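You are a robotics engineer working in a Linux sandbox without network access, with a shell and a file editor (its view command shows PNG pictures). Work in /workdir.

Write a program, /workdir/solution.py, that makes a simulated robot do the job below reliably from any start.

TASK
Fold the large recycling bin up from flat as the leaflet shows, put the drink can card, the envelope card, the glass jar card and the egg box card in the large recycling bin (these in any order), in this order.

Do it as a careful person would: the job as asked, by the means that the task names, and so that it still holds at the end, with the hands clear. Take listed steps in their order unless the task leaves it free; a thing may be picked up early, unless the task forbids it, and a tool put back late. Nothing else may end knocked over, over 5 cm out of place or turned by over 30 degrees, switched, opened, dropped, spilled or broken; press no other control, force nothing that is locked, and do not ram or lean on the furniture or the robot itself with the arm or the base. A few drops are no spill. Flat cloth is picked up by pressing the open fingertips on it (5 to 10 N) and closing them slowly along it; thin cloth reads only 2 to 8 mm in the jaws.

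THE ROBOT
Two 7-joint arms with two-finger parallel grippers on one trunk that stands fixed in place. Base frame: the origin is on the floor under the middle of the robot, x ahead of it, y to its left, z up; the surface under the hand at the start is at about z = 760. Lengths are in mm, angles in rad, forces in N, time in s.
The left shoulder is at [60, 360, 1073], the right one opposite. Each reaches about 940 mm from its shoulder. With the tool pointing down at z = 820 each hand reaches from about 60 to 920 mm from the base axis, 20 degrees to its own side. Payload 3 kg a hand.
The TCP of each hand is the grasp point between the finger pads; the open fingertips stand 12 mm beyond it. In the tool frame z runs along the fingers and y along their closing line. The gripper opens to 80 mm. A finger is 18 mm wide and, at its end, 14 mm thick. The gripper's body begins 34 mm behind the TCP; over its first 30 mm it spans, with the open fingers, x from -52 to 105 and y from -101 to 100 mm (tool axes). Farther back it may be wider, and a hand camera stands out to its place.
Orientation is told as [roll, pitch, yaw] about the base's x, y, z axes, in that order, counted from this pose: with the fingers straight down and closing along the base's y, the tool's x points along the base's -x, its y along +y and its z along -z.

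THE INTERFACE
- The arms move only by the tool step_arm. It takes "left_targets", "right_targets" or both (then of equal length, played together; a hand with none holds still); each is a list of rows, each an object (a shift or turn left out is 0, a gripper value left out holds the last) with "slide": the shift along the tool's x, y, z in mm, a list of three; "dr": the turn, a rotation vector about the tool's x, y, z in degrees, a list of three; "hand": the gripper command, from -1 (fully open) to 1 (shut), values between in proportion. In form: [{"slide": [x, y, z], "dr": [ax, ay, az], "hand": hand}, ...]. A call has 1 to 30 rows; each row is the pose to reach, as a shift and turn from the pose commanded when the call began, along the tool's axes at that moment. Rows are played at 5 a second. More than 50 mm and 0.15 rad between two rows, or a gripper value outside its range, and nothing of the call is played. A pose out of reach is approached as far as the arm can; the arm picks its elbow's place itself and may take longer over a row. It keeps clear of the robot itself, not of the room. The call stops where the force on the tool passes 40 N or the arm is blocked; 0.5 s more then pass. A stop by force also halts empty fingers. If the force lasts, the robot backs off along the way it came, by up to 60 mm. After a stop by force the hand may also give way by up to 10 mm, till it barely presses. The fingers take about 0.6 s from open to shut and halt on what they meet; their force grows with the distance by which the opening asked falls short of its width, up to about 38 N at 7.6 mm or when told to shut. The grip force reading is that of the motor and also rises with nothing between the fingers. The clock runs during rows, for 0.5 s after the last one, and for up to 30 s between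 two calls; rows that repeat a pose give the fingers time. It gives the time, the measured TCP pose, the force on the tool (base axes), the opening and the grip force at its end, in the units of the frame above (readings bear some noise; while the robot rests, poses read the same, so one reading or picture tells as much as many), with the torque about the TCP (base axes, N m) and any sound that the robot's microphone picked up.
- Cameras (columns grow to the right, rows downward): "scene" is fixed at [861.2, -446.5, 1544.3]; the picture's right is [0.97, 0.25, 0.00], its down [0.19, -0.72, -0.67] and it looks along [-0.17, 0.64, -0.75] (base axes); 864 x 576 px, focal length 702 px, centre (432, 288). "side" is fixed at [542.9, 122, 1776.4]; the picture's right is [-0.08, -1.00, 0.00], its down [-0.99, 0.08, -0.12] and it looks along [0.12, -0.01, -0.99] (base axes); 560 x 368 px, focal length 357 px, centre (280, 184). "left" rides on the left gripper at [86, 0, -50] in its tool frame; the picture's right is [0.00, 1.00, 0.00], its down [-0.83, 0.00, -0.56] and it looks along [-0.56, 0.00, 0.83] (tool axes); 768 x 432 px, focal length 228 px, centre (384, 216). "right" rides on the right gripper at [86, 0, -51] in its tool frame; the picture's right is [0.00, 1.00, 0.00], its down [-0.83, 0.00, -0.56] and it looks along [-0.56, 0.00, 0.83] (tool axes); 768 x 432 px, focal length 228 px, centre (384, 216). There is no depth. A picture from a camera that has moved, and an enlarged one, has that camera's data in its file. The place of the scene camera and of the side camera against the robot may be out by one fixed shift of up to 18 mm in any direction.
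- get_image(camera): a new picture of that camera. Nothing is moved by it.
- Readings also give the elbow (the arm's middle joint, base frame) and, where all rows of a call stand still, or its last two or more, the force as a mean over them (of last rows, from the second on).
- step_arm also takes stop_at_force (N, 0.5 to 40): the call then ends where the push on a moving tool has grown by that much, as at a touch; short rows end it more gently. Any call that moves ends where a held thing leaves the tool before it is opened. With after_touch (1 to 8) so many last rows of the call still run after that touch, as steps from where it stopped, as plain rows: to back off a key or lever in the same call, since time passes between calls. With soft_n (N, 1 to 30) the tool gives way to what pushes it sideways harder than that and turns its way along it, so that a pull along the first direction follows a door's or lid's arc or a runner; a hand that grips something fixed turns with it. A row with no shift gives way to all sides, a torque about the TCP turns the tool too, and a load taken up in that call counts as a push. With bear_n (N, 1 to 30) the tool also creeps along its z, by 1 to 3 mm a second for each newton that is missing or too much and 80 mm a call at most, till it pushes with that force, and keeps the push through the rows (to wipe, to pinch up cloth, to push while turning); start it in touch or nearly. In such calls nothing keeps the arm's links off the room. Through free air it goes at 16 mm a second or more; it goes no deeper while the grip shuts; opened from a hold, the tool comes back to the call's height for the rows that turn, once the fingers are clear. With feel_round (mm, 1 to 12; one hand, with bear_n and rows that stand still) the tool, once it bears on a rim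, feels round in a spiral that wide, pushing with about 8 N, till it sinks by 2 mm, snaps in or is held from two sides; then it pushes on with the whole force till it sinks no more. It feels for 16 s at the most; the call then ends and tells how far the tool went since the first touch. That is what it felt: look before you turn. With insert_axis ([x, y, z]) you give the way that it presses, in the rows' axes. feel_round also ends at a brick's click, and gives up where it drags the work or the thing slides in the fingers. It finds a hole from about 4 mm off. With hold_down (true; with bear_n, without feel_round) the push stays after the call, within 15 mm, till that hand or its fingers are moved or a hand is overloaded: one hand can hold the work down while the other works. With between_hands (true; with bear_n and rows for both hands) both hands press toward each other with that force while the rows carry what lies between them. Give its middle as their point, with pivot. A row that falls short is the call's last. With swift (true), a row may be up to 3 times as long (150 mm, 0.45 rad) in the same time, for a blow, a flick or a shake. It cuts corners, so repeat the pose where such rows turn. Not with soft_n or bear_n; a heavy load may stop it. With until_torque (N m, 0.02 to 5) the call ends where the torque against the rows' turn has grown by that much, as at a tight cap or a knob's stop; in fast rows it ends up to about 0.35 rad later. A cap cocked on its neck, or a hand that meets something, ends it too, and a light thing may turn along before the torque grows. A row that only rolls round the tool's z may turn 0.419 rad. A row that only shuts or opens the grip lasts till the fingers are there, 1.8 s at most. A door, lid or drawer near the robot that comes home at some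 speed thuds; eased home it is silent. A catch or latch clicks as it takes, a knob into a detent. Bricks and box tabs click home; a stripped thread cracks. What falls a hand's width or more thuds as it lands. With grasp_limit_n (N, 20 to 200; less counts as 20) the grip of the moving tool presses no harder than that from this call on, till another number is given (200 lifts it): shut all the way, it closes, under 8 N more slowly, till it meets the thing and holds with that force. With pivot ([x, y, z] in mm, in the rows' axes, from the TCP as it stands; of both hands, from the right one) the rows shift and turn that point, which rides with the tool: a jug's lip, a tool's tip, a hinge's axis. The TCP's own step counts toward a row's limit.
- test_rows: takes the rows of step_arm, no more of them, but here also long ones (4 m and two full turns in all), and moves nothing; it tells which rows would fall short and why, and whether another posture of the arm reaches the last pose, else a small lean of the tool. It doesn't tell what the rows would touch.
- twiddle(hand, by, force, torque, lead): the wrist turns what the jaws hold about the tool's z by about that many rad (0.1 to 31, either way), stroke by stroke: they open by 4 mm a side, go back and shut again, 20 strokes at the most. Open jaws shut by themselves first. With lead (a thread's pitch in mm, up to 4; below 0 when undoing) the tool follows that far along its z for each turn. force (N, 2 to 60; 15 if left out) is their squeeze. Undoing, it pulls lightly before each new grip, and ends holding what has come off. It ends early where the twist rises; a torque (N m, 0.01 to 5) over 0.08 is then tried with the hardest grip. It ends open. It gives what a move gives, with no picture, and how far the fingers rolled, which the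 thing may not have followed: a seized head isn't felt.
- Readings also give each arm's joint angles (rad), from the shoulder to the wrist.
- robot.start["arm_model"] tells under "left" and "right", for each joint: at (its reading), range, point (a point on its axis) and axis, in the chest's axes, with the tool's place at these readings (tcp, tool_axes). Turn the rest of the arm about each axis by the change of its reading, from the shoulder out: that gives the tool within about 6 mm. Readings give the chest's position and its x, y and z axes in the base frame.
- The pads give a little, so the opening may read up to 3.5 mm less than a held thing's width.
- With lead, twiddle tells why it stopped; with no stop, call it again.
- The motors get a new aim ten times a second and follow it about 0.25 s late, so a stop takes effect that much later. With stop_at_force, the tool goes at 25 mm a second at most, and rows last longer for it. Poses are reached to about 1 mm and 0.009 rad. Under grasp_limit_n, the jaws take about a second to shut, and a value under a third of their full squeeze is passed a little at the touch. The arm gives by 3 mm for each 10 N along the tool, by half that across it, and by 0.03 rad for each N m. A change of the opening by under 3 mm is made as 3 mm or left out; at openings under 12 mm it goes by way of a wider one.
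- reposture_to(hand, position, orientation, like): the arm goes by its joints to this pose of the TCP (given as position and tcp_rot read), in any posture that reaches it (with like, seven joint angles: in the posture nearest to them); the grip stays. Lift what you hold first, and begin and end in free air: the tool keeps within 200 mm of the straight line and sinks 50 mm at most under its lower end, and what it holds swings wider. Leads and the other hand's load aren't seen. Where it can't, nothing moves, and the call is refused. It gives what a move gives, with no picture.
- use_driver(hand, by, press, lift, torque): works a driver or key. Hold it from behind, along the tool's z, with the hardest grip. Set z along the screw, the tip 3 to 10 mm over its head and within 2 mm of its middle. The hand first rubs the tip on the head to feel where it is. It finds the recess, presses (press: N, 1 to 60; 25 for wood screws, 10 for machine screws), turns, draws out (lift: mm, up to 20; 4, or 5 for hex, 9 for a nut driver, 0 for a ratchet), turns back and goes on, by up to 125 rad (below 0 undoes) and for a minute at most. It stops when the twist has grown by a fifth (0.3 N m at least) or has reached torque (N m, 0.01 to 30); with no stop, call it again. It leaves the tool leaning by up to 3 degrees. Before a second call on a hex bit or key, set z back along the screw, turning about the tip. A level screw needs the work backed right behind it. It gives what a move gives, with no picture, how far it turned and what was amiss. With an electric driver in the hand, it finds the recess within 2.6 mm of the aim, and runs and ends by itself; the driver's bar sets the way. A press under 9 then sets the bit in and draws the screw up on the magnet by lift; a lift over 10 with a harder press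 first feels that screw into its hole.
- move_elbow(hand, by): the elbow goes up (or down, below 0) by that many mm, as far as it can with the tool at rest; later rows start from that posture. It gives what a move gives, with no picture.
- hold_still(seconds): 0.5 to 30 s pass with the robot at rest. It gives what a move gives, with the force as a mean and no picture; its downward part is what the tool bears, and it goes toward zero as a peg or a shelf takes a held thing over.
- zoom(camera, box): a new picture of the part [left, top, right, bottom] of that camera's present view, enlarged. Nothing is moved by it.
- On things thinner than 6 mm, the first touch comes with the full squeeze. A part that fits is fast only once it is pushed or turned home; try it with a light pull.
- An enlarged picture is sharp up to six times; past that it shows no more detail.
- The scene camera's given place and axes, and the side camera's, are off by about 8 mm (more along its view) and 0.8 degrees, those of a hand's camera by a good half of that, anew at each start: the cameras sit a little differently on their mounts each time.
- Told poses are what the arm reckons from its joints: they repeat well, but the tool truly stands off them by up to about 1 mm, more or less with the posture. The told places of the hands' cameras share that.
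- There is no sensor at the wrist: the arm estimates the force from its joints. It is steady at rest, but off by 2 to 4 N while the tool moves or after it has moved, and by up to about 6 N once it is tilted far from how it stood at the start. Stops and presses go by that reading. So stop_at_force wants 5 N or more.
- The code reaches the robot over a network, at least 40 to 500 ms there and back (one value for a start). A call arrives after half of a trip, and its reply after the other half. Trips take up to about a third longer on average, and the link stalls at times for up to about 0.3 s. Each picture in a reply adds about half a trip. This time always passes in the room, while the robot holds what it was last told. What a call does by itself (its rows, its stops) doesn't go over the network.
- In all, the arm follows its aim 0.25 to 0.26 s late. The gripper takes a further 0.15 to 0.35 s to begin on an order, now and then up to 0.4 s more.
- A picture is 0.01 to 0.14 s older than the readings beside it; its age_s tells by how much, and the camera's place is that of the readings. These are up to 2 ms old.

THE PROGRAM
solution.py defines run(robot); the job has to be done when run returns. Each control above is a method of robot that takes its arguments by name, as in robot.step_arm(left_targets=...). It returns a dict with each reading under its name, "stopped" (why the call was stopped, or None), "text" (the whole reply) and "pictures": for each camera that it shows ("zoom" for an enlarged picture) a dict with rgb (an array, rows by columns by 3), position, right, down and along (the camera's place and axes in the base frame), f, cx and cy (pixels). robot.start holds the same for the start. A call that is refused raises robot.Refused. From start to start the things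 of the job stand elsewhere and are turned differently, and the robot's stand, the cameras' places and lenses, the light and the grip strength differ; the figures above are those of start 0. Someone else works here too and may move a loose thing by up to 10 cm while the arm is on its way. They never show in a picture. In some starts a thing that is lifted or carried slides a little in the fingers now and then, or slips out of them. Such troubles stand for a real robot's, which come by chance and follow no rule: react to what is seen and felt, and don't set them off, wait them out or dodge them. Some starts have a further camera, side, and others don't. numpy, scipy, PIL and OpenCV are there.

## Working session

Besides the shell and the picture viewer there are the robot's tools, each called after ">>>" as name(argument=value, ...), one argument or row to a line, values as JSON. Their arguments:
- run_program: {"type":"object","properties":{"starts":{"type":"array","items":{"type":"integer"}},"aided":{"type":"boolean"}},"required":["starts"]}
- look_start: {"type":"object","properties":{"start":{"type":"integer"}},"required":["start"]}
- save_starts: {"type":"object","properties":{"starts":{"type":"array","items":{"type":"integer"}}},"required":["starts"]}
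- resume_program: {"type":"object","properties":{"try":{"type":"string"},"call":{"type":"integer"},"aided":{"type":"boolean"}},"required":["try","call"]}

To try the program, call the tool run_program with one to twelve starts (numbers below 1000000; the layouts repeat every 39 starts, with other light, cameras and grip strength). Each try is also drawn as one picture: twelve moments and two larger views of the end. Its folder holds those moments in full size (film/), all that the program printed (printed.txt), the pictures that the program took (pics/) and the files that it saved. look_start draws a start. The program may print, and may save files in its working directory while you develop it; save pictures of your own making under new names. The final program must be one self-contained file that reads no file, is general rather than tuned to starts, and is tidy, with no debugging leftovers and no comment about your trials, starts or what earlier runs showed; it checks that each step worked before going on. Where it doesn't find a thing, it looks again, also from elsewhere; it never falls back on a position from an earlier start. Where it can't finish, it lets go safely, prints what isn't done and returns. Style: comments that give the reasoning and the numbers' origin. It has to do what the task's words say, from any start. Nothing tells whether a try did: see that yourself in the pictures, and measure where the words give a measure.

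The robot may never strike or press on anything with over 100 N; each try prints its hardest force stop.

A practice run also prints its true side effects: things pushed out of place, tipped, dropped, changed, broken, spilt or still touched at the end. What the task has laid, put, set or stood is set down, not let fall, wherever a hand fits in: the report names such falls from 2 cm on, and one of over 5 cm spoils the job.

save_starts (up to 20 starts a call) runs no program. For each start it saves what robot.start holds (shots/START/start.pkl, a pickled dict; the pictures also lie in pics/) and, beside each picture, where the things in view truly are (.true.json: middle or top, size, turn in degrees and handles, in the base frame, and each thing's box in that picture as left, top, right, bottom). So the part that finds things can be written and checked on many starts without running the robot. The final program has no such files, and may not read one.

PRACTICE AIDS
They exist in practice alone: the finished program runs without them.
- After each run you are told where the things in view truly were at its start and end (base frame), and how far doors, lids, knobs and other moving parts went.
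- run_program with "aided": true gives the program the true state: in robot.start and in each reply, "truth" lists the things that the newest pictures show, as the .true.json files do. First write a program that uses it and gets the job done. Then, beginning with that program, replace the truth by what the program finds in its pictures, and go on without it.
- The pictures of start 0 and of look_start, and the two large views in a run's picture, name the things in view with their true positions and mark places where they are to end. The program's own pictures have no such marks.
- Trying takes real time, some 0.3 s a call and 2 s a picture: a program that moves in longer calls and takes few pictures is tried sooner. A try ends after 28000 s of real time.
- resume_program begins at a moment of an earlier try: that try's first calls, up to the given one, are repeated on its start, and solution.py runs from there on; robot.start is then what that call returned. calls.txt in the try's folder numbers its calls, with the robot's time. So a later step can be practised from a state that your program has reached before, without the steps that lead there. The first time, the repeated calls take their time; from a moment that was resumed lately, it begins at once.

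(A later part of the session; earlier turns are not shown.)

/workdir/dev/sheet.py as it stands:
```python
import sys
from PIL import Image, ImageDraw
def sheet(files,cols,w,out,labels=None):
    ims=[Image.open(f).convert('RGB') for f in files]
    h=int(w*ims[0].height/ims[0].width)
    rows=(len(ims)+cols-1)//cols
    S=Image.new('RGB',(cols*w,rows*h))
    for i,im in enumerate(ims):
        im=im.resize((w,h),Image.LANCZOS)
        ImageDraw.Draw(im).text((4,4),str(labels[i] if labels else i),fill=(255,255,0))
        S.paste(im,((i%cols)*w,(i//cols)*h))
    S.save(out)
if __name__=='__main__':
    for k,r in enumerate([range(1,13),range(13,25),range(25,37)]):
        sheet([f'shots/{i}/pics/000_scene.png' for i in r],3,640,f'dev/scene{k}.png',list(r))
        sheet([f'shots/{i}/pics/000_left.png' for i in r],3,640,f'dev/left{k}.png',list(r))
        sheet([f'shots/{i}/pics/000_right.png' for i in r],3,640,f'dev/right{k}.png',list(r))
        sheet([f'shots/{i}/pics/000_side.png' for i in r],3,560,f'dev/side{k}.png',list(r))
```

View /workdir/dev/side0.png

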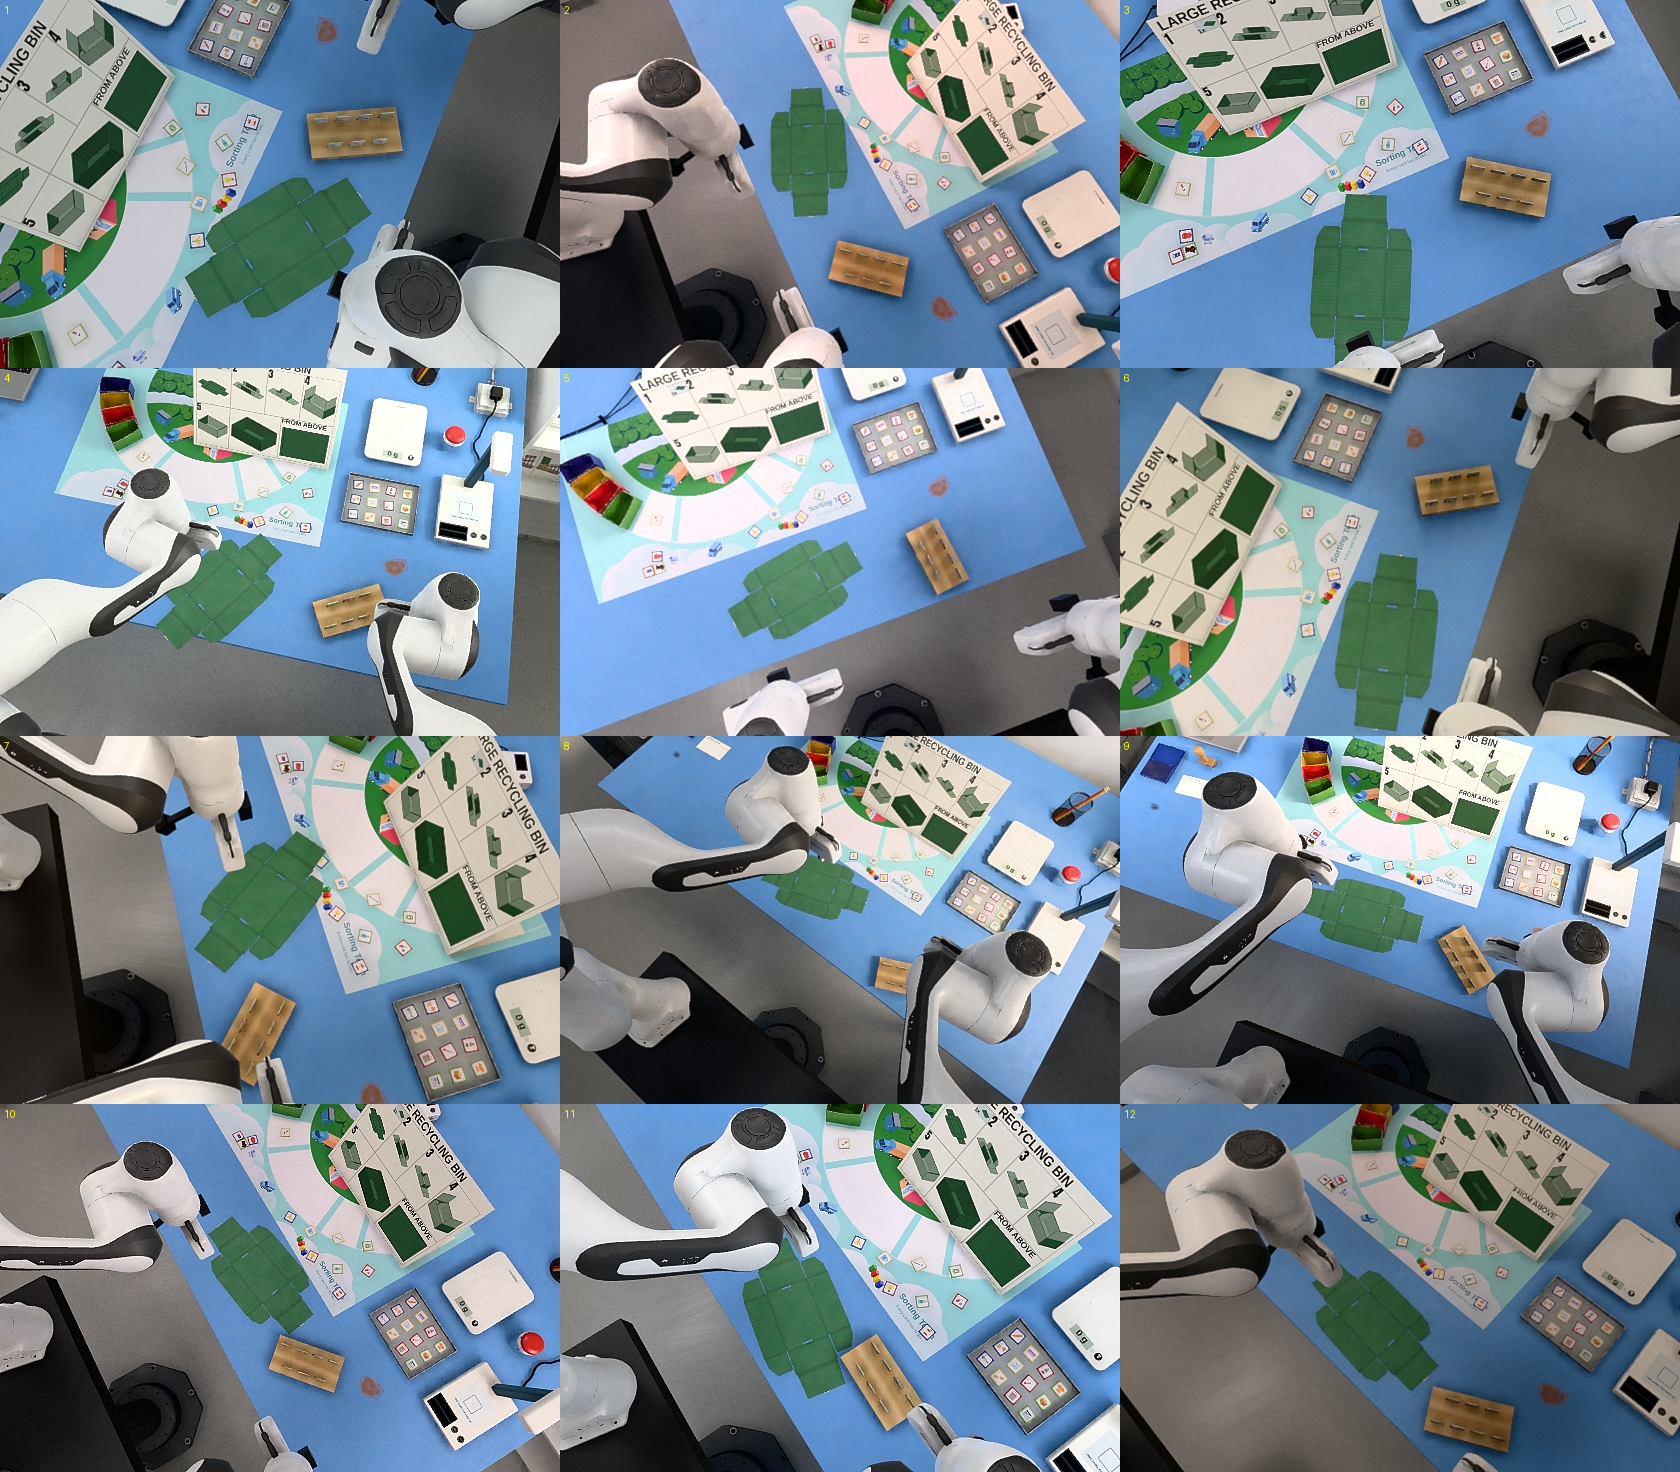

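View /workdir/dev/left0.png

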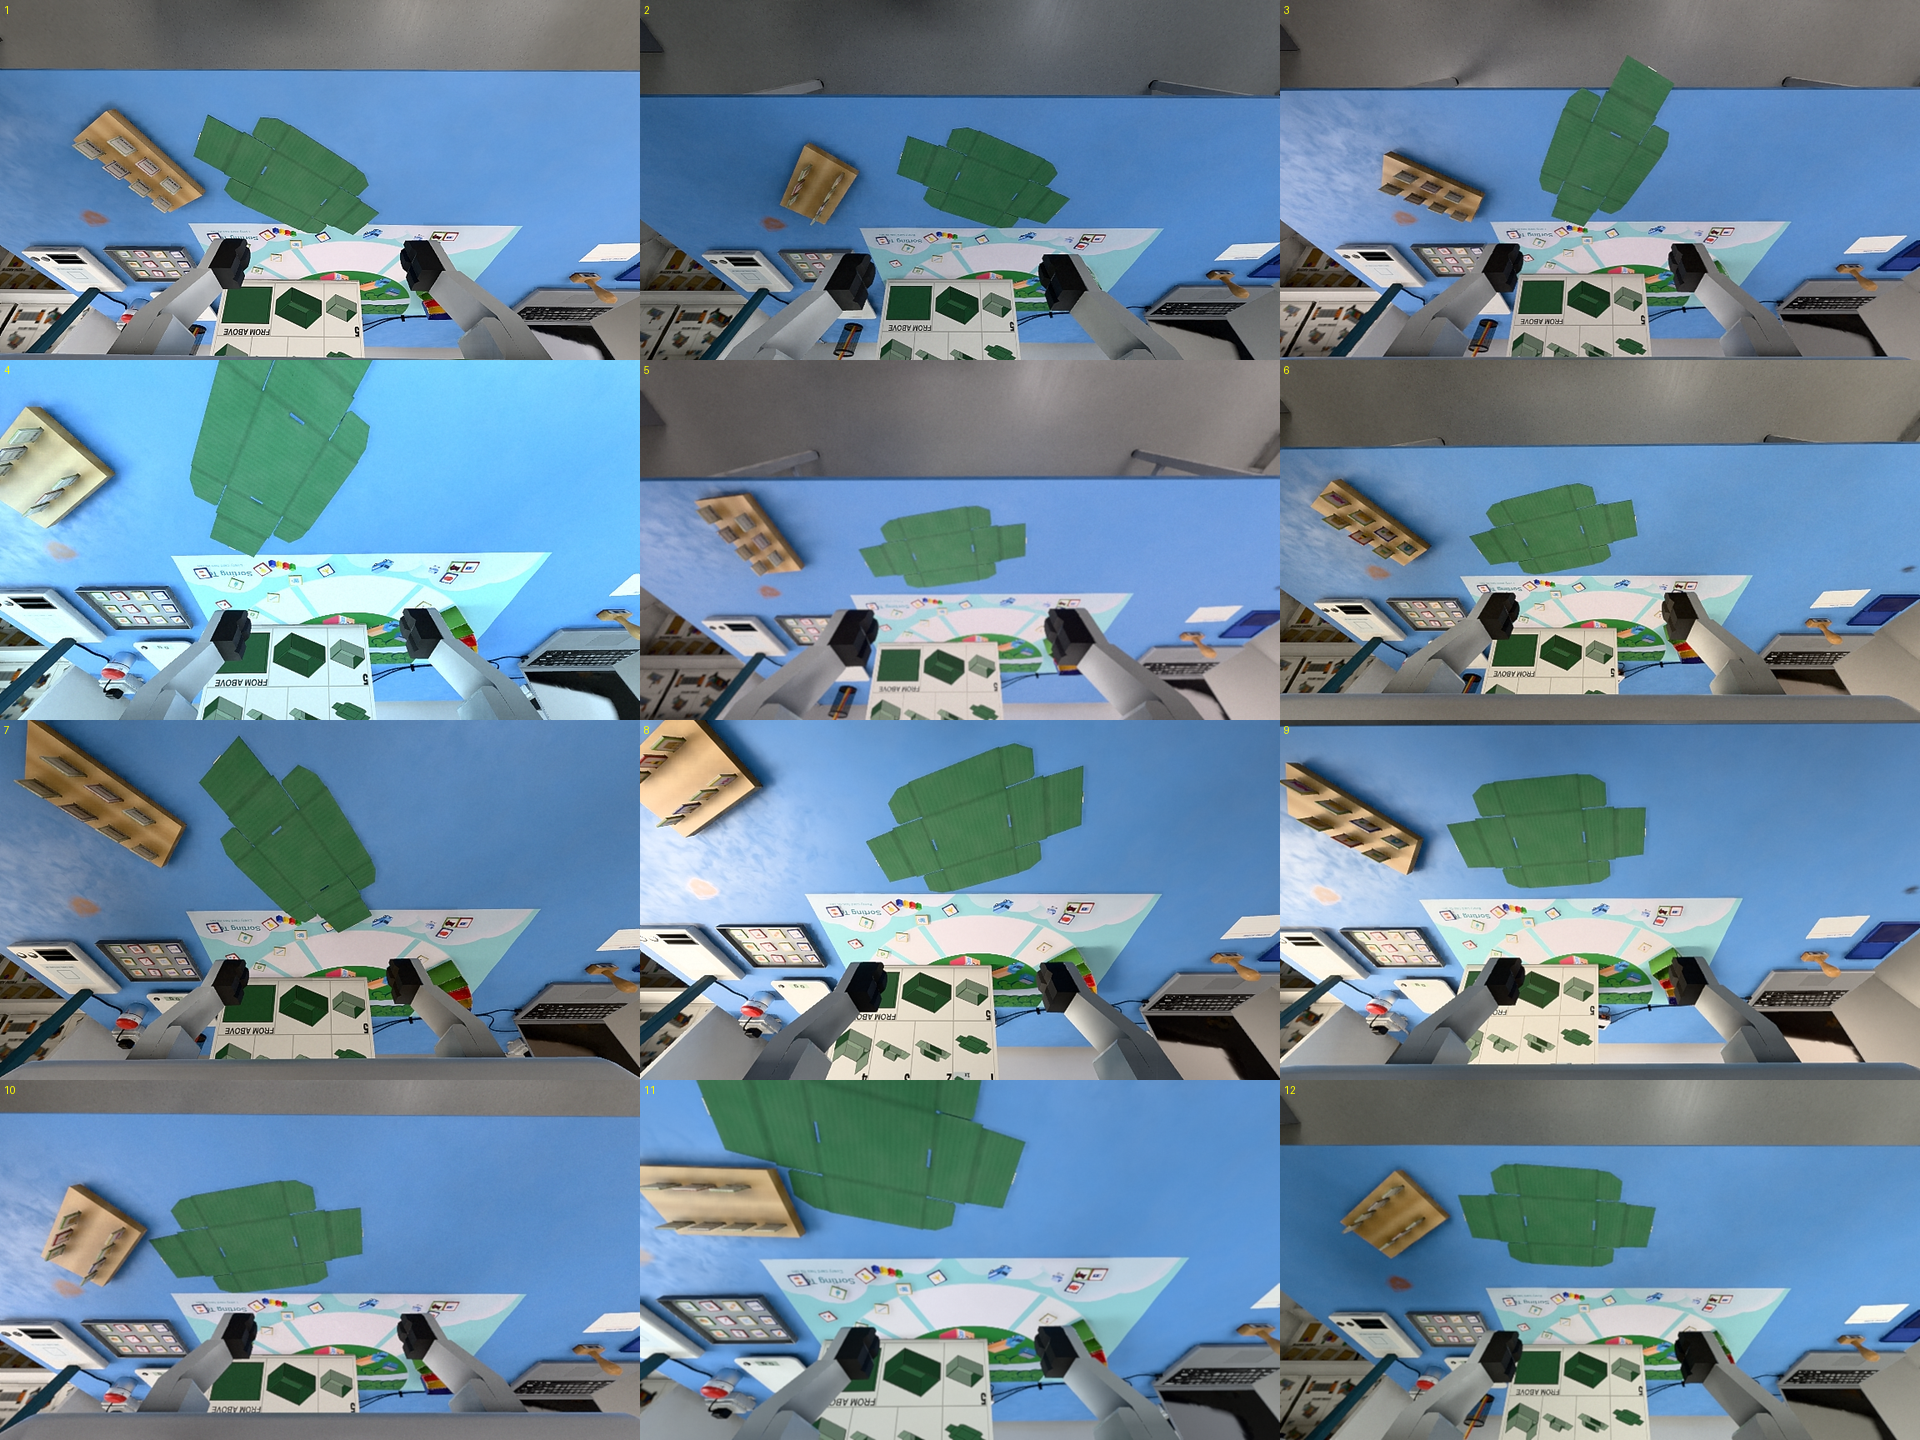

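```bash
cd /workdir; pip list 2>/dev/null | head -50; cat > dev/geom.py <<'E'
import json,glob,numpy as np,collections
D=collections.defaultdict(list)
C=collections.defaultdict(list)
for i in range(39):
    th={}
    for f in glob.glob(f'shots/{i}/pics/*.true.json'):
        for t in json.load(open(f))['things']:
            th[t['name']+('_goal' if 'top' in t else '')]=t
    b=th['large recycling bin']; a=np.radians(b['yaw'])
    R=np.array([[np.cos(a),np.sin(a),0],[-np.sin(a),np.cos(a),0],[0,0,1]])
    for k,t in th.items():
        if 'pivot' in t:
            D[k].append(np.r_[R@(np.array(t['pivot'])-b['centre']),R@(np.array(t['centre'])-b['centre']),R@(np.array(t.get('handles',[t['centre']])[0])-b['centre']),t['now']])
        if 'top' in t: D[k].append(np.r_[R@(np.array(t['top'])-b['centre']),t['size']])
    c=th['drink can card']; a=np.radians(c['yaw'])
    R=np.array([[np.cos(a),np.sin(a),0],[-np.sin(a),np.cos(a),0],[0,0,1]])
    for k,t in th.items():
        if k.endswith('card'): C[k].append(R@(np.array(t['centre'])-c['centre']))
    print(i,b['tilt'],b['foot_top_z'],[(k[20:],t['now']) for k,t in th.items() if abs(t.get('now',0))>0.5])
np.set_printoptions(precision=1,suppress=True,linewidth=200)
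for k,v in sorted(D.items()): print(k[20:].ljust(20),len(v),np.mean(v,0))
for k,v in sorted(C.items()): print(k.ljust(20),len(v),np.mean(v,0),np.std(v,0))
E
python3 dev/geom.py
cat > solution.py <<'E'
import numpy as np
def run(robot):
    print([m for m in dir(robot) if not m.startswith('_')])
    r=robot.zoom(camera='scene',box=[120,40,400,310]); print(r['text'],list(r['pictures']))
    r=robot.zoom(camera='scene',box=[140,100,290,200])
    r=robot.zoom(camera='scene',box=[250,70,400,170])
    r=robot.zoom(camera='scene',box=[170,190,320,290])
    r=robot.zoom(camera='scene',box=[500,250,650,350])
    r=robot.step_arm(left_targets=[{"slide":[0,0,10],"dr":[0,0,0],"hand":1}]); print(r['text'],list(r['pictures']),list(r))
    r=robot.test_rows(left_targets=[{"slide":[-900,0,10],"dr":[0,0,0],"hand":1}]); print(r)
    r=robot.hold_still(seconds=1); print(r['text'],list(r['pictures']))
    r=robot.get_image(camera='left'); print(r['text'],list(r['pictures']),list(r))
    print(r.get('truth'))
E
```

```text
0 0 [760.0, 762.0] []
1 0 [760.0, 762.0] []
2 0 [760.0, 762.0] []
3 0 [760.0, 762.0] []
4 0 [760.0, 762.0] []
5 0 [760.0, 762.0] []
6 0 [760.0, 762.0] []
7 1 [760.0, 764.0] []
8 0 [760.0, 762.0] []
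9 0 [760.0, 762.0] []
10 0 [760.0, 762.0] []
11 0 [760.0, 762.0] []
12 0 [760.0, 762.0] []
13 0 [760.0, 763.0] [('right outer wall', 0.6)]
14 0 [760.0, 762.0] []
15 1 [760.0, 764.0] []
16 0 [760.0, 762.0] []
17 0 [760.0, 762.0] []
18 0 [760.0, 762.0] []
19 0 [760.0, 762.0] []
20 0 [760.0, 763.0] [('left outer wall', 0.7), ('left wall top', 0.7), ('left inner wall', 0.7)]
21 1 [760.0, 764.0] []
22 1 [761.0, 764.0] []
23 0 [760.0, 762.0] []
24 0 [760.0, 762.0] []
25 1 [760.0, 765.0] []
26 0 [760.0, 762.0] []
27 0 [760.0, 762.0] []
28 0 [760.0, 762.0] []
29 1 [760.0, 764.0] [('right outer wall', 0.6)]
30 1 [761.0, 765.0] []
31 1 [760.0, 764.0] []
32 0 [760.0, 762.0] []
33 0 [760.0, 762.0] []
34 0 [760.0, 762.0] []
35 0 [760.0, 762.0] []
36 0 [760.0, 762.0] []
37 1 [761.0, 765.0] []
38 0 [760.0, 763.0] []
back wall            23 [ 0.  50.9  0.   0.  79.6  0.   0.  79.6  0.   0. ]
front wall           28 [ -0.  -51.   -0.1   0.  -79.7  -0.1   0.  -79.7  -0.1   0. ]
left back ear        13 [ -73.4   79.9   -0.1  -95.5   77.8   -0.2 -112.3   74.    -0.2    0. ]
left front ear       21 [ -73.5  -80.     0.   -95.6  -77.8    0.  -112.5  -74.     0.     0. ]
left inner wall      13 [-137.5   -0.1    0.1 -165.4   -0.1    0.2 -185.7   -0.1    0.2    0.1]
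left outer wall      18 [ -75.8   -0.     0.  -104.4   -0.     0.1 -104.4   -0.     0.1    0.1]
left wall top        13 [-132.7    0.1    0.  -135.1   -0.     0.1 -135.1   -0.     0.1    0.1]
right back ear       24 [ 73.3  80.1  -0.2  95.7  77.9  -0.2 112.3  74.1  -0.2   0.1]
right front ear      25 [ 73.4 -80.   -0.3  95.6 -77.8  -0.3 112.4 -73.9  -0.3   0.1]
right inner wall     22 [137.6   0.1  -0.3 165.5   0.2  -0.3 185.8   0.1  -0.3   0. ]
right outer wall     31 [ 75.8  -0.1  -0.2 104.6   0.   -0.2 104.6   0.   -0.2   0.1]
right wall top       26 [132.8   0.1  -0.3 135.4   0.2  -0.3 135.4   0.2  -0.3   0. ]
goal                 39 [ -0.    4.1   1.  112.   76. ]
banana peel card     3 [327.5 -48.2 -24. ] [ 41.5 248.9   0. ]
drink can card       39 [0. 0. 0.] [0. 0. 0.]
egg box card         39 [115.   55.8   0. ] [0.5 0.8 0. ]
envelope card        39 [92.  -0.1  0. ] [0.4 0.6 0. ]
glass jar card       39 [23.1 56.   0. ] [0.5 0.4 0. ]
glue tube card       35 [69.1 55.8  0. ] [0.6 0.5 0. ]
sweet wrapper card   29 [138.   -0.2   0. ] [0.4 0.9 0. ]
tea bag card         35 [46.  -0.1  0. ] [0.4 0.5 0. ]
```

>>> run_program(
  starts=[1],
  aided=true,
)

```text
start 1: the program ran to its end; ended at 6 s after 9 calls; force stops 0; side effects: none; picture: runs/003_start1/film.png
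truly, at the start (base frame, mm): large recycling bin middle [640.0, 166.0, 761.0], turned -124.0 degrees; drink can card middle [544.0, -169.0, 786.0], turned 29.0 degrees; large recycling bin top [643.0, 164.0, 762.0], turned -124.0 degrees; envelope card middle [624.0, -125.0, 786.0], turned 29.0 degrees; glass jar card middle [537.0, -109.0, 786.0], turned 29.0 degrees; egg box card middle [618.0, -65.0, 786.0], turned 29.0 degrees; tea bag card middle [584.0, -147.0, 786.0], turned 29.0 degrees; sweet wrapper card middle [665.0, -103.0, 786.0], turned 29.0 degrees; glue tube card middle [577.0, -87.0, 786.0], turned 29.0 degrees; card holder middle [591.0, -112.0, 769.0], turned 29.0 degrees; large recycling bin front wall middle [574.0, 211.0, 761.0], turned to 0.0 degrees (shut 90.0, open 0.0); large recycling bin right front ear middle [522.0, 131.0, 761.0], turned to 0.0 degrees (shut 90.0, open 0.0); large recycling bin left front ear middle [630.0, 289.0, 761.0], turned to -0.0 degrees (shut 90.0, open 0.0); large recycling bin right outer wall middle [581.0, 80.0, 761.0], turned to -0.0 degrees (shut 90.0, open 0.0); large recycling bin right wall top middle [564.0, 55.0, 761.0], turned to 0.0 degrees (shut 90.0, open 0.0); large recycling bin right inner wall middle [547.0, 30.0, 761.0], turned to 0.0 degrees (shut 90.0, open 0.0)
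truly, at the end (base frame, mm): large recycling bin middle [640.0, 166.0, 761.0], turned -124.0 degrees; drink can card middle [544.0, -169.0, 786.0], turned 29.0 degrees; large recycling bin top [643.0, 164.0, 762.0], turned -124.0 degrees; envelope card middle [624.0, -125.0, 786.0], turned 29.0 degrees; glass jar card middle [537.0, -109.0, 786.0], turned 29.0 degrees; egg box card middle [618.0, -65.0, 786.0], turned 29.0 degrees; tea bag card middle [584.0, -147.0, 786.0], turned 29.0 degrees; sweet wrapper card middle [665.0, -103.0, 786.0], turned 29.0 degrees; glue tube card middle [577.0, -87.0, 786.0], turned 29.0 degrees; card holder middle [591.0, -112.0, 769.0], turned 29.0 degrees; large recycling bin front wall middle [574.0, 211.0, 761.0], turned to 0.0 degrees (shut 90.0, open 0.0); large recycling bin right front ear middle [522.0, 131.0, 761.0], turned to 0.0 degrees (shut 90.0, open 0.0); large recycling bin left front ear middle [630.0, 289.0, 761.0], turned to -0.0 degrees (shut 90.0, open 0.0); large recycling bin right outer wall middle [581.0, 80.0, 761.0], turned to -0.0 degrees (shut 90.0, open 0.0); large recycling bin right wall top middle [564.0, 55.0, 761.0], turned to 0.0 degrees (shut 90.0, open 0.0); large recycling bin right inner wall middle [547.0, 30.0, 761.0], turned to 0.0 degrees (shut 90.0, open 0.0)
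truly, parts that move: large recycling bin front wall turns from 90 (shut) to 0 (open) degrees: 0 at the start, 0 to 0 on the way, 0 at the end; large recycling bin right front ear turns from 90 (shut) to 0 (open) degrees: 0 at the start, 0 to 0 on the way, 0 at the end; large recycling bin left front ear turns from 90 (shut) to 0 (open) degrees: -0 at the start, -0 to -0 on the way, -0 at the end; large recycling bin right outer wall turns from 90 (shut) to 0 (open) degrees: -0 at the start, -0 to -0 on the way, -0 at the end; large recycling bin right wall top turns from 90 (shut) to 0 (open) degrees: 0 at the start, 0 to 0 on the way, 0 at the end; large recycling bin right inner wall turns from 90 (shut) to 0 (open) degrees: 0 at the start, 0 to 0 on the way, 0 at the end
: [544.0, -169.0, 786.0], 'size': [30.0, 30.0, 3.0], 'yaw': 29.0, 'tilt': 90, 'foot_top_z': [771.0, 801.0]}, {'name': 'large recycling bin', 'top': [643.0, 164.0, 762.0], 'size': [112.0, 76.0], 'yaw': -124.0}, {'name': 'envelope card', 'centre': [624.0, -125.0, 786.0], 'size': [30.0, 30.0, 3.0], 'yaw': 29.0, 'tilt': 90, 'foot_top_z': [771.0, 801.0]}, {'name': 'glass jar card', 'centre': [537.0, -109.0, 786.0], 'size': [30.0, 30.0, 3.0], 'yaw': 29.0, 'tilt': 90, 'foot_top_z': [771.0, 801.0]}, {'name': 'egg box card', 'centre': [618.0, -65.0, 786.0], 'size': [30.0, 30.0, 3.0], 'yaw': 29.0, 'tilt': 90, 'foot_top_z': [771.0, 801.0]}, {'name': 'tea bag card', 'centre': [584.0, -147.0, 786.0], 'size': [30.0, 30.0, 3.0], 'yaw': 29.0, 'tilt': 90, 'foot_top_z': [771.0, 801.0]}, {'name': 'sweet wrapper card', 'centre': [665.0, -103.0, 786.0], 'size': [30.0, 30.0, 3.0], 'yaw': 29.0, 'tilt': 90, 'foot_top_z': [771.0, 801.0]}, {'name': 'glue tube card', 'centre': [577.0, -87.0, 786.0], 'size': [30.0, 30.0, 3.0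], 'yaw': 29.0, 'tilt': 90, 'foot_top_z': [771.0, 801.0]}, {'name': 'card holder', 'centre': [591.0, -112.0, 769.0], 'size': [190.0, 100.0, 18.0], 'yaw': 29.0, 'tilt': 0, 'foot_top_z': [760.0, 778.0]}, {'name': 'large recycling bin front wall', 'centre': [574.0, 211.0, 761.0], 'moves': 'turns', 'axis': [0.56, 0.83, 0.0], 'pivot': [598.0, 195.0, 761.0], 'now': 0.0, 'shut_open': [90.0, 0.0]}, {'name': 'large recycling bin right front ear', 'centre': [522.0, 131.0, 761.0], 'handles': [[515.0, 115.0, 761.0]], 'moves': 'turns', 'axis': [-0.83, 0.56, 0.0], 'pivot': [532.0, 151.0, 761.0], 'now': 0.0, 'shut_open': [90.0, 0.0]}, {'name': 'large recycling bin left front ear', 'centre': [630.0, 289.0, 761.0], 'handles': [[642.0, 301.0, 761.0]], 'moves': 'turns', 'axis': [0.83, -0.56, 0.0], 'pivot': [615.0, 272.0, 761.0], 'now': -0.0, 'shut_open': [90.0, 0.0]}, {'name': 'large recycling bin right outer wall', 'centre': [581.0, 80.0, 761.0], 'moves': 'turns', 'axis': [-0.83, 0.56, 0.0], 'pivot': [597.0, 104.0, 761.0], 'now': -0.0, 'shut_open': [90.0, 0.0]}, {'name': 'large recycling bin right wall top', 'centre': [564.0, 55.0, 761.0], 'moves': 'turns', 'axis': [-0.83, 0.56, 0.0], 'pivot': [565.0, 57.0, 761.0], 'now': 0.0, 'shut_open': [90.0, 0.0]}, {'name': 'large recycling bin right inner wall', 'centre': [547.0, 30.0, 761.0], 'handles': [[535.0, 13.0, 761.0]], 'moves': 'turns', 'axis': [-0.83, 0.56, 0.0], 'pivot': [562.0, 53.0, 761.0], 'now': 0.0, 'shut_open': [90.0, 0.0]}]
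```

```bash
cd /workdir; ls -R runs/003_start1 | head -60; cat runs/003_start1/calls.txt; cut -c1-600 runs/003_start1/printed.txt | head -90; python3 -c "import scipy,cv2,numpy;print(scipy.__version__,cv2.__version__,numpy.__version__)"; python3 -c "import matplotlib"; python3 -c "import mujoco"; which gcc
```

```text
runs/003_start1:
calls.txt
film
film.png
pics
printed.txt
solution.py

runs/003_start1/film:
00_0s.png
01_0s.png
02_0s.png
03_5s.png
04_5s.png
05_5s.png
06_5s.png
07_5s.png
08_5s.png
09_6s.png
10_6s.png
11_6s.png

runs/003_start1/pics:
000_left.json
000_left.png
000_right.json
000_right.png
000_scene.json
000_scene.png
000_side.json
000_side.png
001_zoom.json
001_zoom.png
002_zoom.json
002_zoom.png
003_zoom.json
003_zoom.png
004_zoom.json
004_zoom.png
005_zoom.json
005_zoom.png
010_left.json
010_left.png
1 0.2 s zoom
2 0.6 s zoom
3 1.0 s zoom
4 1.4 s zoom
5 1.8 s zoom
6 3.4 s step_arm
7 3.7 s test_rows
8 5.5 s hold_still
9 5.7 s get_image
['Refused', 'start']
2.13 times; it has an f, cx and cy of its own ['zoom']
clock: 3.4
left_position: [489.8, 222.0, 1017.8]
left_tcp_rot: [0.0, 0.002, 0.0]
left_force: [-0.3, 1.3, 0.1]
left_torque: [-0.19, -0.06, 0.06]
left_width: 0.0
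left_gripper_force: 21.0
left_joint angles: [0.159, -0.222, 0.15, 2.461, 0.042, 0.901, 0.278]
left_elbow: [67.9, 346.0, 1399.1]
right_position: [623.5, -233.2, 1002.7]
right_tcp_rot: [0.0, 0.0, 0.0]
right_force: [-0.1, -0.1, -0.4]
right_torque: [0.02, -0.02, -0.02]
right_width: 80.0
right_gripper_force: 0.1
right_joint angles: [0.143, 0.161, 0.08, 2.047, -0.016, 0.934, 0.234]
right_elbow: [189.0, -335.0, 1371.9]
left joints allow a turn about the tool's z of: [4.014, -1.92]
chest position: [0.0, 0.0, 1073.1]
chest axes: [[1.0, 0.0, 0.0], [0.0, 1.0, 0.0], [0.0, 0.0, 1.0]] [] ['stopped', 'text', 'clock', 'left_position', 'left_tcp_rot', 'left_force', 'left_torque', 'left_width', 'left_gripper_force', 'left_joint angles', 'left_elbow', 'right_position', 'right_tcp_rot', 'right_force', 'right_torque', 'right_width', 'right_gripper_force', 'right_joint angles', 'right_elbow', "left joints allow a turn about the tool's z of", 'chest position', 'chest axes', 'truth', 'pictures']
{'stopped': None, 'text': 'left hand would fall short: row 1 (row 1: the arm is stretched; short by 550.0 mm and 0.0 rad; no clear posture reaches the last pose from here)', 'left hand would fall short': 'row 1 (row 1: the arm is stretched; short by 550.0 mm and 0.0 rad; no clear posture reaches the last pose from here)', 'truth': [{'name': 'large recycling bin', 'centre': [640.0, 166.0, 761.0], 'size': [151.0, 102.0, 2.0], 'yaw': -124.0, 'tilt': 0, 'foot_top_z': [760.0, 762.0]}, {'name': 'drink can card', 'centre': [544.0, -169.0, 786.0], 'size': [30.0, 30.0, 3.0], 'yaw': 29.0, 'tilt': 90, 'f
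clock: 5.5
left_position: [489.9, 222.0, 1017.8]
left_tcp_rot: [0.0, 0.002, 0.0]
left_force: [-0.3, 1.3, 0.0]
left_mean force: [-0.21, 1.19, 0.11]
left_torque: [-0.18, -0.06, 0.07]
left_width: 0.0
left_gripper_force: 21.6
left_joint angles: [0.159, -0.222, 0.15, 2.461, 0.042, 0.901, 0.278]
left_elbow: [67.9, 346.0, 1399.1]
right_position: [623.5, -233.1, 1002.7]
right_tcp_rot: [0.0, 0.0, 0.0]
right_force: [-0.1, 0.0, -0.5]
right_mean force: [-0.18, 0.08, -0.44]
right_torque: [0.01, -0.01, -0.02]
right_width: 80.0
right_gripper_force: 0.1
right_joint angles: [0.143, 0.161, 0.08, 2.047, -0.016, 0.934, 0.234]
right_elbow: [189.0, -335.0, 1371.9]
chest position: [0.0, 0.0, 1073.1]
chest axes: [[1.0, 0.0, 0.0], [0.0, 1.0, 0.0], [0.0, 0.0, 1.0]] []
taken ['left'] ['stopped', 'text', 'taken', 'truth', 'pictures']
[{'name': 'large recycling bin', 'centre': [640.0, 166.0, 761.0], 'size': [151.0, 102.0, 2.0], 'yaw': -124.0, 'tilt': 0, 'foot_top_z': [760.0, 762.0]}, {'name': 'drink can card', 'centre': [544.0, -169.0, 786.0], 'size': [30.0, 30.0, 3.0], 'yaw': 29.0, 'tilt': 90, 'foot_top_z': [771.0, 801.0]}, {'name': 'large recycling bin', 'top': [643.0, 164.0, 762.0], 'size': [112.0, 76.0], 'yaw': -124.0}, {'name': 'envelope card', 'centre': [624.0, -125.0, 786.0], 'size': [30.0, 30.0, 3.0], 'yaw': 29.0, 'tilt': 90, 'foot_top_z': [771.0, 801.0]}, {'name': 'glass jar card', 'centre': [537.0, -109.0, 786.0],
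1.16.1 4.12.0 2.3.5Traceback (most recent call last):
  File "<string>", line 1, in <module>
    import matplotlib
ModuleNotFoundError: No module named 'matplotlib'
which: no gcc in (/usr/local/sbin:/usr/local/bin:/usr/sbin:/usr/bin:/sbin:/bin)
```

```bash
cd /workdir; python3 -c "
import sys; sys.path.insert(0,'dev')
from sheet import sheet
sheet([f'runs/003_start1/pics/00{i}_zoom.png' for i in (2,3,4,5)],2,800,'dev/t.png')"
```

```text
(no output)
```

View /workdir/dev/t.png

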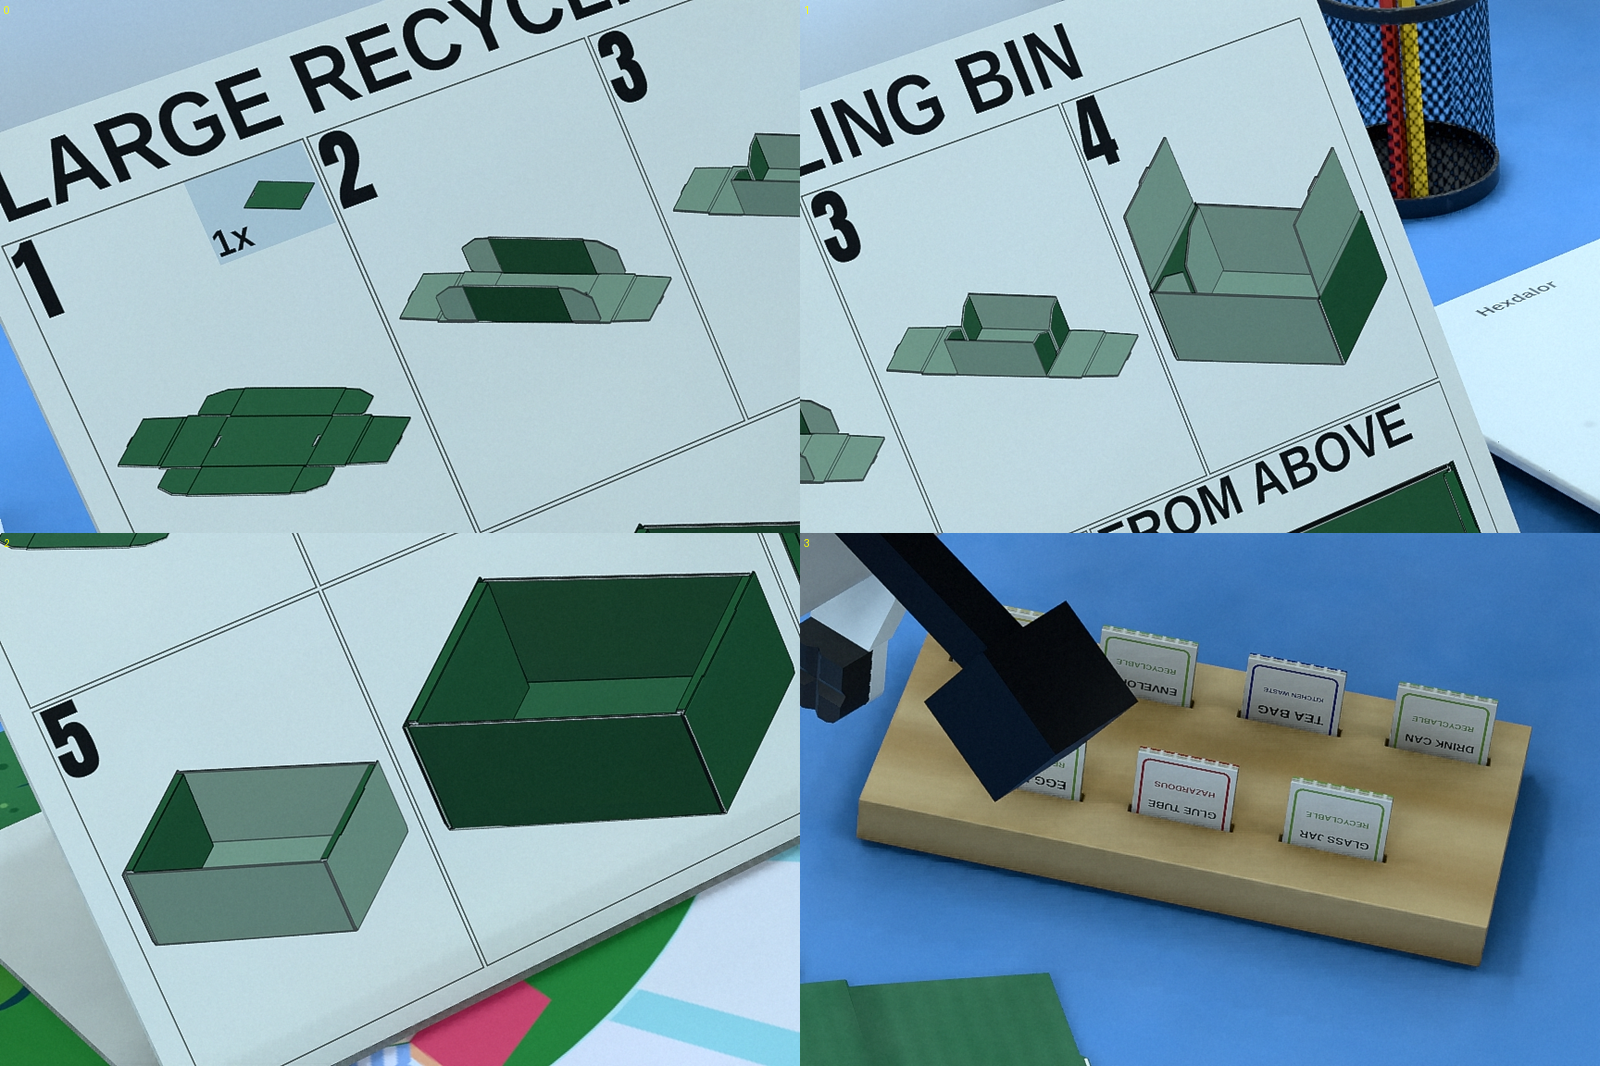

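```bash
cd /workdir; cat > dev/lib.py <<'E'
import numpy as np, math, json
from scipy.spatial.transform import Rotation as Rot
np.set_printoptions(precision=1,suppress=True,linewidth=200)
R0=np.diag([-1.,1,-1])
Z=np.array([0,0,1.])
def rv(axis,deg): 
    a=np.array(axis,float); return Rot.from_rotvec(a/np.linalg.norm(a)*math.radians(deg)).as_matrix()
def down(yaw): return rv(Z,yaw)@R0
class Rig:
    def __init__(s,robot):
        s.robot=robot; s.r=robot.start; s.truth={}
        s.note(robot.start)
    def note(s,r):
        if 'left_position' in r: s.r=r
        for t in r.get('truth') or []:
            s.truth[t['name'].replace('large recycling bin ','')+('_goal' if 'top' in t else '')]=t
        return r
    def pose(s,h):
        return np.array(s.r[h+'_position'],float), Rot.from_euler('xyz',s.r[h+'_tcp_rot']).as_matrix()@R0
    def force(s,h): return np.array(s.r[h+'_force'])
    def rows(s,h,poses):
        p0,Q=s.pose(h); out=[]
        for w in poses:
            p,R=w[0],w[1]
            d={'slide':[float(x) for x in Q.T@(p-p0)],'dr':[float(x) for x in np.degrees(Rot.from_matrix(Q.T@R).as_rotvec())]}
            if len(w)>2 and w[2] is not None: d['hand']=float(np.clip(1-w[2]/40,-1,1))
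            out.append(d)
        return out
    def play(s,left=None,right=None,**kw):
        n=max(len(left or []),len(right or []))
        for i in range(0,n,30):
            a={}
            for h,w in (('left',left),('right',right)):
                if w:
                    w=list(w)+[w[-1]]*(n-len(w))
                    a[h+'_targets']=s.rows(h,w[i:i+30])
            r=s.note(s.robot.step_arm(**a,**kw))
            if r['stopped']: print('STOPPED',r['stopped']); break
        return r
    def line(s,h,ways,mm=40,rad=0.12,start=None):
        p,R=start or s.pose(h); out=[]
        for w in ways:
            q=np.array(w[0],float); Q=R if w[1] is None else w[1]; g=w[2] if len(w)>2 else None
            v=Rot.from_matrix(R.T@Q).as_rotvec()
            n=max(1,math.ceil(max(np.linalg.norm(q-p)/mm,np.linalg.norm(v)/rad)))
            for k in range(1,n+1): out.append((p+(q-p)*k/n,R@Rot.from_rotvec(v*k/n).as_matrix(),g))
            p,R=q,Q
        return out
    def go(s,h,p,R=None,g=None,mm=40,rad=0.12,**kw):
        return s.play(**{h:s.line(h,[(p,R,g)],mm,rad)},**kw)
    def show(s,tag=''):
        print(tag,'t=%.1f'%s.r['clock'],*['%s p=%s F=%s w=%.1f'%(h[0],s.pose(h)[0],s.force(h),s.r[h+'_width']) for h in('left','right')])
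    def angles(s,cams=('side',)):
        s.truth={k:v for k,v in s.truth.items() if 'now' not in v}
        for c in cams: s.note(s.robot.get_image(camera=c))
        b=s.truth.get('large recycling bin',{})
        print('   bin',b.get('centre'),b.get('yaw'),b.get('tilt'),{k:v['now'] for k,v in s.truth.items() if 'now' in v})
    def zoom_at(s,cam,p,size):
        c=s.robot.start['pictures'].get(cam) or s.pics[cam]
        d=np.array(p)-c['position']; z=d@c['along']; u=c['cx']+c['f']*(d@c['right'])/z; v=c['cy']+c['f']*(d@c['down'])/z
        w=c['f']*size/z/2; H,W=c['rgb'].shape[:2]; hh=w*H/W
        box=[int(max(0,u-w)),int(max(0,v-hh)),int(min(W,u+w)),int(min(H,v+hh))]
        return s.note(s.robot.zoom(camera=cam,box=box))
E
cat > dev/mk.sh <<'E'
#!/bin/bash
cd /workdir; cat dev/lib.py "$@" > solution.py
E
chmod +x dev/mk.sh
cat > dev/e1.py <<'E'
def run(robot):
    g=Rig(robot); c=robot.start['pictures']['scene']
    P=np.array([640,230,1000.])
    d=P-c['position']; d/=np.linalg.norm(d)
    r=np.cross(d,Z); r/=np.linalg.norm(r); z=np.cross(d,r)
    print(d,r,z)
    R=np.column_stack([-d,np.cross(z,-d),z]) 
    R2=np.column_stack([np.cross(-d,z),-d,z])
    for Q,w in ((R2,80),(R2@rv(Z,45),40),(R2@rv(Z,90),30),(R2@rv(Z,90),0)):
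        g.go('left',P,Q,w); g.show()
        print(g.r['left_joint angles'],g.r['left_tcp_rot'])
        g.zoom_at('scene',P-z*10,130)
        g.zoom_at('scene',P-z*90,420)
    r=robot.get_image(camera='left')['pictures']['left']; p,Q=g.pose('left')
    np.set_printoptions(precision=4)
    print(Q.T@(r['position']-p),Q.T@r['right'],Q.T@r['down'],Q.T@r['along'])
    r=robot.start['pictures']['left']; g.r=robot.start; p,Q=g.pose('left')
    print(Q.T@(r['position']-p),Q.T@r['right'],Q.T@r['down'],Q.T@r['along'])
E
dev/mk.sh dev/e1.py
```

```text
(no output)
```

>>> run_program(
  starts=[12],
)

```text
start 12: the program ran to its end; ended at 11 s after 13 calls; force stops 0; side effects: none; picture: runs/004_start12/film.png
truly, at the start (base frame, mm): large recycling bin middle [719.0, 66.0, 761.0], turned 86.0 degrees; drink can card middle [648.0, -216.0, 786.0], turned -61.0 degrees; large recycling bin top [715.0, 66.0, 762.0], turned 86.0 degrees; envelope card middle [694.0, -296.0, 786.0], turned -61.0 degrees; glass jar card middle [708.0, -209.0, 786.0], turned -61.0 degrees; egg box card middle [754.0, -289.0, 786.0], turned -61.0 degrees; sweet wrapper card middle [716.0, -336.0, 786.0], turned -61.0 degrees; large recycling bin right back ear middle [648.0, 166.0, 761.0], turned to -0.0 degrees (shut 90.0, open 0.0); tea bag card middle [671.0, -256.0, 786.0], turned -61.0 degrees; large recycling bin right outer wall middle [726.0, 170.0, 761.0], turned to 0.0 degrees (shut 90.0, open 0.0); large recycling bin back wall middle [640.0, 71.0, 761.0], turned to -0.0 degrees (shut 90.0, open 0.0); large recycling bin right wall top middle [728.0, 201.0, 761.0], turned to -0.0 degrees (shut 90.0, open 0.0); large recycling bin right inner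 wall middle [730.0, 231.0, 761.0], turned to -0.0 degrees (shut 90.0, open 0.0); glue tube card middle [731.0, -249.0, 786.0], turned -61.0 degrees; card holder middle [707.0, -262.0, 769.0], turned -61.0 degrees; large recycling bin right front ear middle [803.0, 156.0, 761.0], turned to -0.0 degrees (shut 90.0, open 0.0)
truly, at the end (base frame, mm): large recycling bin middle [719.0, 66.0, 761.0], turned 86.0 degrees; drink can card middle [648.0, -216.0, 786.0], turned -61.0 degrees; large recycling bin top [715.0, 66.0, 762.0], turned 86.0 degrees; envelope card middle [694.0, -296.0, 786.0], turned -61.0 degrees; glass jar card middle [708.0, -209.0, 786.0], turned -61.0 degrees; egg box card middle [754.0, -289.0, 786.0], turned -61.0 degrees; large recycling bin right back ear middle [648.0, 166.0, 761.0], turned to -0.0 degrees (shut 90.0, open 0.0); large recycling bin right inner wall middle [730.0, 231.0, 761.0], turned to -0.0 degrees (shut 90.0, open 0.0); large recycling bin right wall top middle [728.0, 201.0, 761.0], turned to -0.0 degrees (shut 90.0, open 0.0); large recycling bin right outer wall middle [726.0, 170.0, 761.0], turned to 0.0 degrees (shut 90.0, open 0.0); large recycling bin back wall middle [640.0, 71.0, 761.0], turned to -0.0 degrees (shut 90.0, open 0.0); large recycling bin right front ear middle [803.0, 156.0, 761.0], turned to -0.0 degrees (shut 90.0, open 0.0); sweet wrapper card middle [716.0, -336.0, 786.0], turned -61.0 degrees; tea bag card middle [671.0, -256.0, 786.0], turned -61.0 degrees; large recycling bin front wall middle [799.0, 60.0, 761.0], turned to -0.0 degrees (shut 90.0, open 0.0); large recycling bin left back ear middle [636.0, -25.0, 761.0], turned to 0.0 degrees (shut 90.0, open 0.0)
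truly, parts that move: large recycling bin right back ear turns from 90 (shut) to 0 (open) degrees: -0 at the start, -0 to -0 on the way, -0 at the end; large recycling bin right outer wall turns from 90 (shut) to 0 (open) degrees: 0 at the start, 0 to 0 on the way, 0 at the end; large recycling bin back wall turns from 90 (shut) to 0 (open) degrees: -0 at the start, -0 to -0 on the way, -0 at the end; large recycling bin right wall top turns from 90 (shut) to 0 (open) degrees: -0 at the start, -0 to -0 on the way, -0 at the end; large recycling bin right inner wall turns from 90 (shut) to 0 (open) degrees: -0 at the start, -0 to -0 on the way, -0 at the end; large recycling bin right front ear turns from 90 (shut) to 0 (open) degrees: -0 at the start, -0 to -0 on the way, -0 at the end; large recycling bin front wall turns from 90 (shut) to 0 (open) degrees: -0 at the start, -0 to -0 on the way, -0 at the end; large recycling bin left back ear turns from 90 (shut) to 0 (open) degrees: 0 at the start, 0 to 0 on the way, 0 at the end
[-0.2 -0.7 -0.7] [-1.   0.3  0. ] [ 0.2  0.7 -0.7]
 t=2.1 l p=[ 640.2  230.  1000.4] F=[ 0.7 -1.5 -1.7] w=80.1 r p=[ 581.  -381.5 1079. ] F=[-0.9 -0.1  0.4] w=80.1
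[0.445, 0.307, -0.016, 1.92, -0.838, 1.229, 0.59] [0.794, 0.002, -0.263]
 t=4.9 l p=[639.6 230.9 999.2] F=[-0.5 -1.3 -1.8] w=40.0 r p=[ 581.1 -381.4 1079. ] F=[-0.2 -0.8  1.6] w=80.1
[0.394, 0.307, 0.04, 1.922, -0.857, 1.239, -0.187] [0.627, 0.536, -0.876]
 t=7.8 l p=[640.  229.3 999.8] F=[ 0.6 -1.7 -2.8] w=29.9 r p=[ 581.  -381.5 1079. ] F=[-0.3 -1.4  2.4] w=80.1
[0.346, 0.307, 0.094, 1.923, -0.876, 1.244, -0.955] [0.01, 0.801, -1.831]
 t=10.0 l p=[ 640.   230.3 1001. ] F=[ 0.  -1.5 -3.5] w=0.0 r p=[ 581.  -381.5 1079. ] F=[-0.4 -1.4  2.3] w=80.1
[0.344, 0.305, 0.094, 1.92, -0.869, 1.248, -0.962] [0.002, 0.798, -1.834]
[ 86.3759   0.5342 -50.5021] [-0.0002  1.      0.0008] [-0.8263  0.0003 -0.5631] [-0.5632 -0.0008  0.8263]
[ 85.2001   0.2294 -50.3705] [0.0005 1.     0.0007] [-0.8271  0.0008 -0.562 ] [-0.562  -0.0003  0.8271]
```

```bash
cd /workdir; cat > dev/zs.py <<'E'
import sys,glob; sys.path.insert(0,'/workdir/dev')
from sheet import sheet
run=sorted(glob.glob(f'/workdir/runs/{int(sys.argv[1]):03d}_*'))[0]
pat=sys.argv[2] if len(sys.argv)>2 else 'zoom'
fs=[f for f in sorted(glob.glob(f'{run}/pics/*_{pat}.png')) if '/000_' not in f]
cols=int(sys.argv[3]) if len(sys.argv)>3 else 3
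w=int(sys.argv[4]) if len(sys.argv)>4 else 1500//cols
if len(sys.argv)>5: fs=eval('fs['+sys.argv[5]+']')
sheet(fs,cols,w,'/workdir/dev/t.png',[f.split('/')[-1][:3] for f in fs]); print(len(fs))
E
python3 dev/zs.py 4 zoom 2 800
```

```text
8
```

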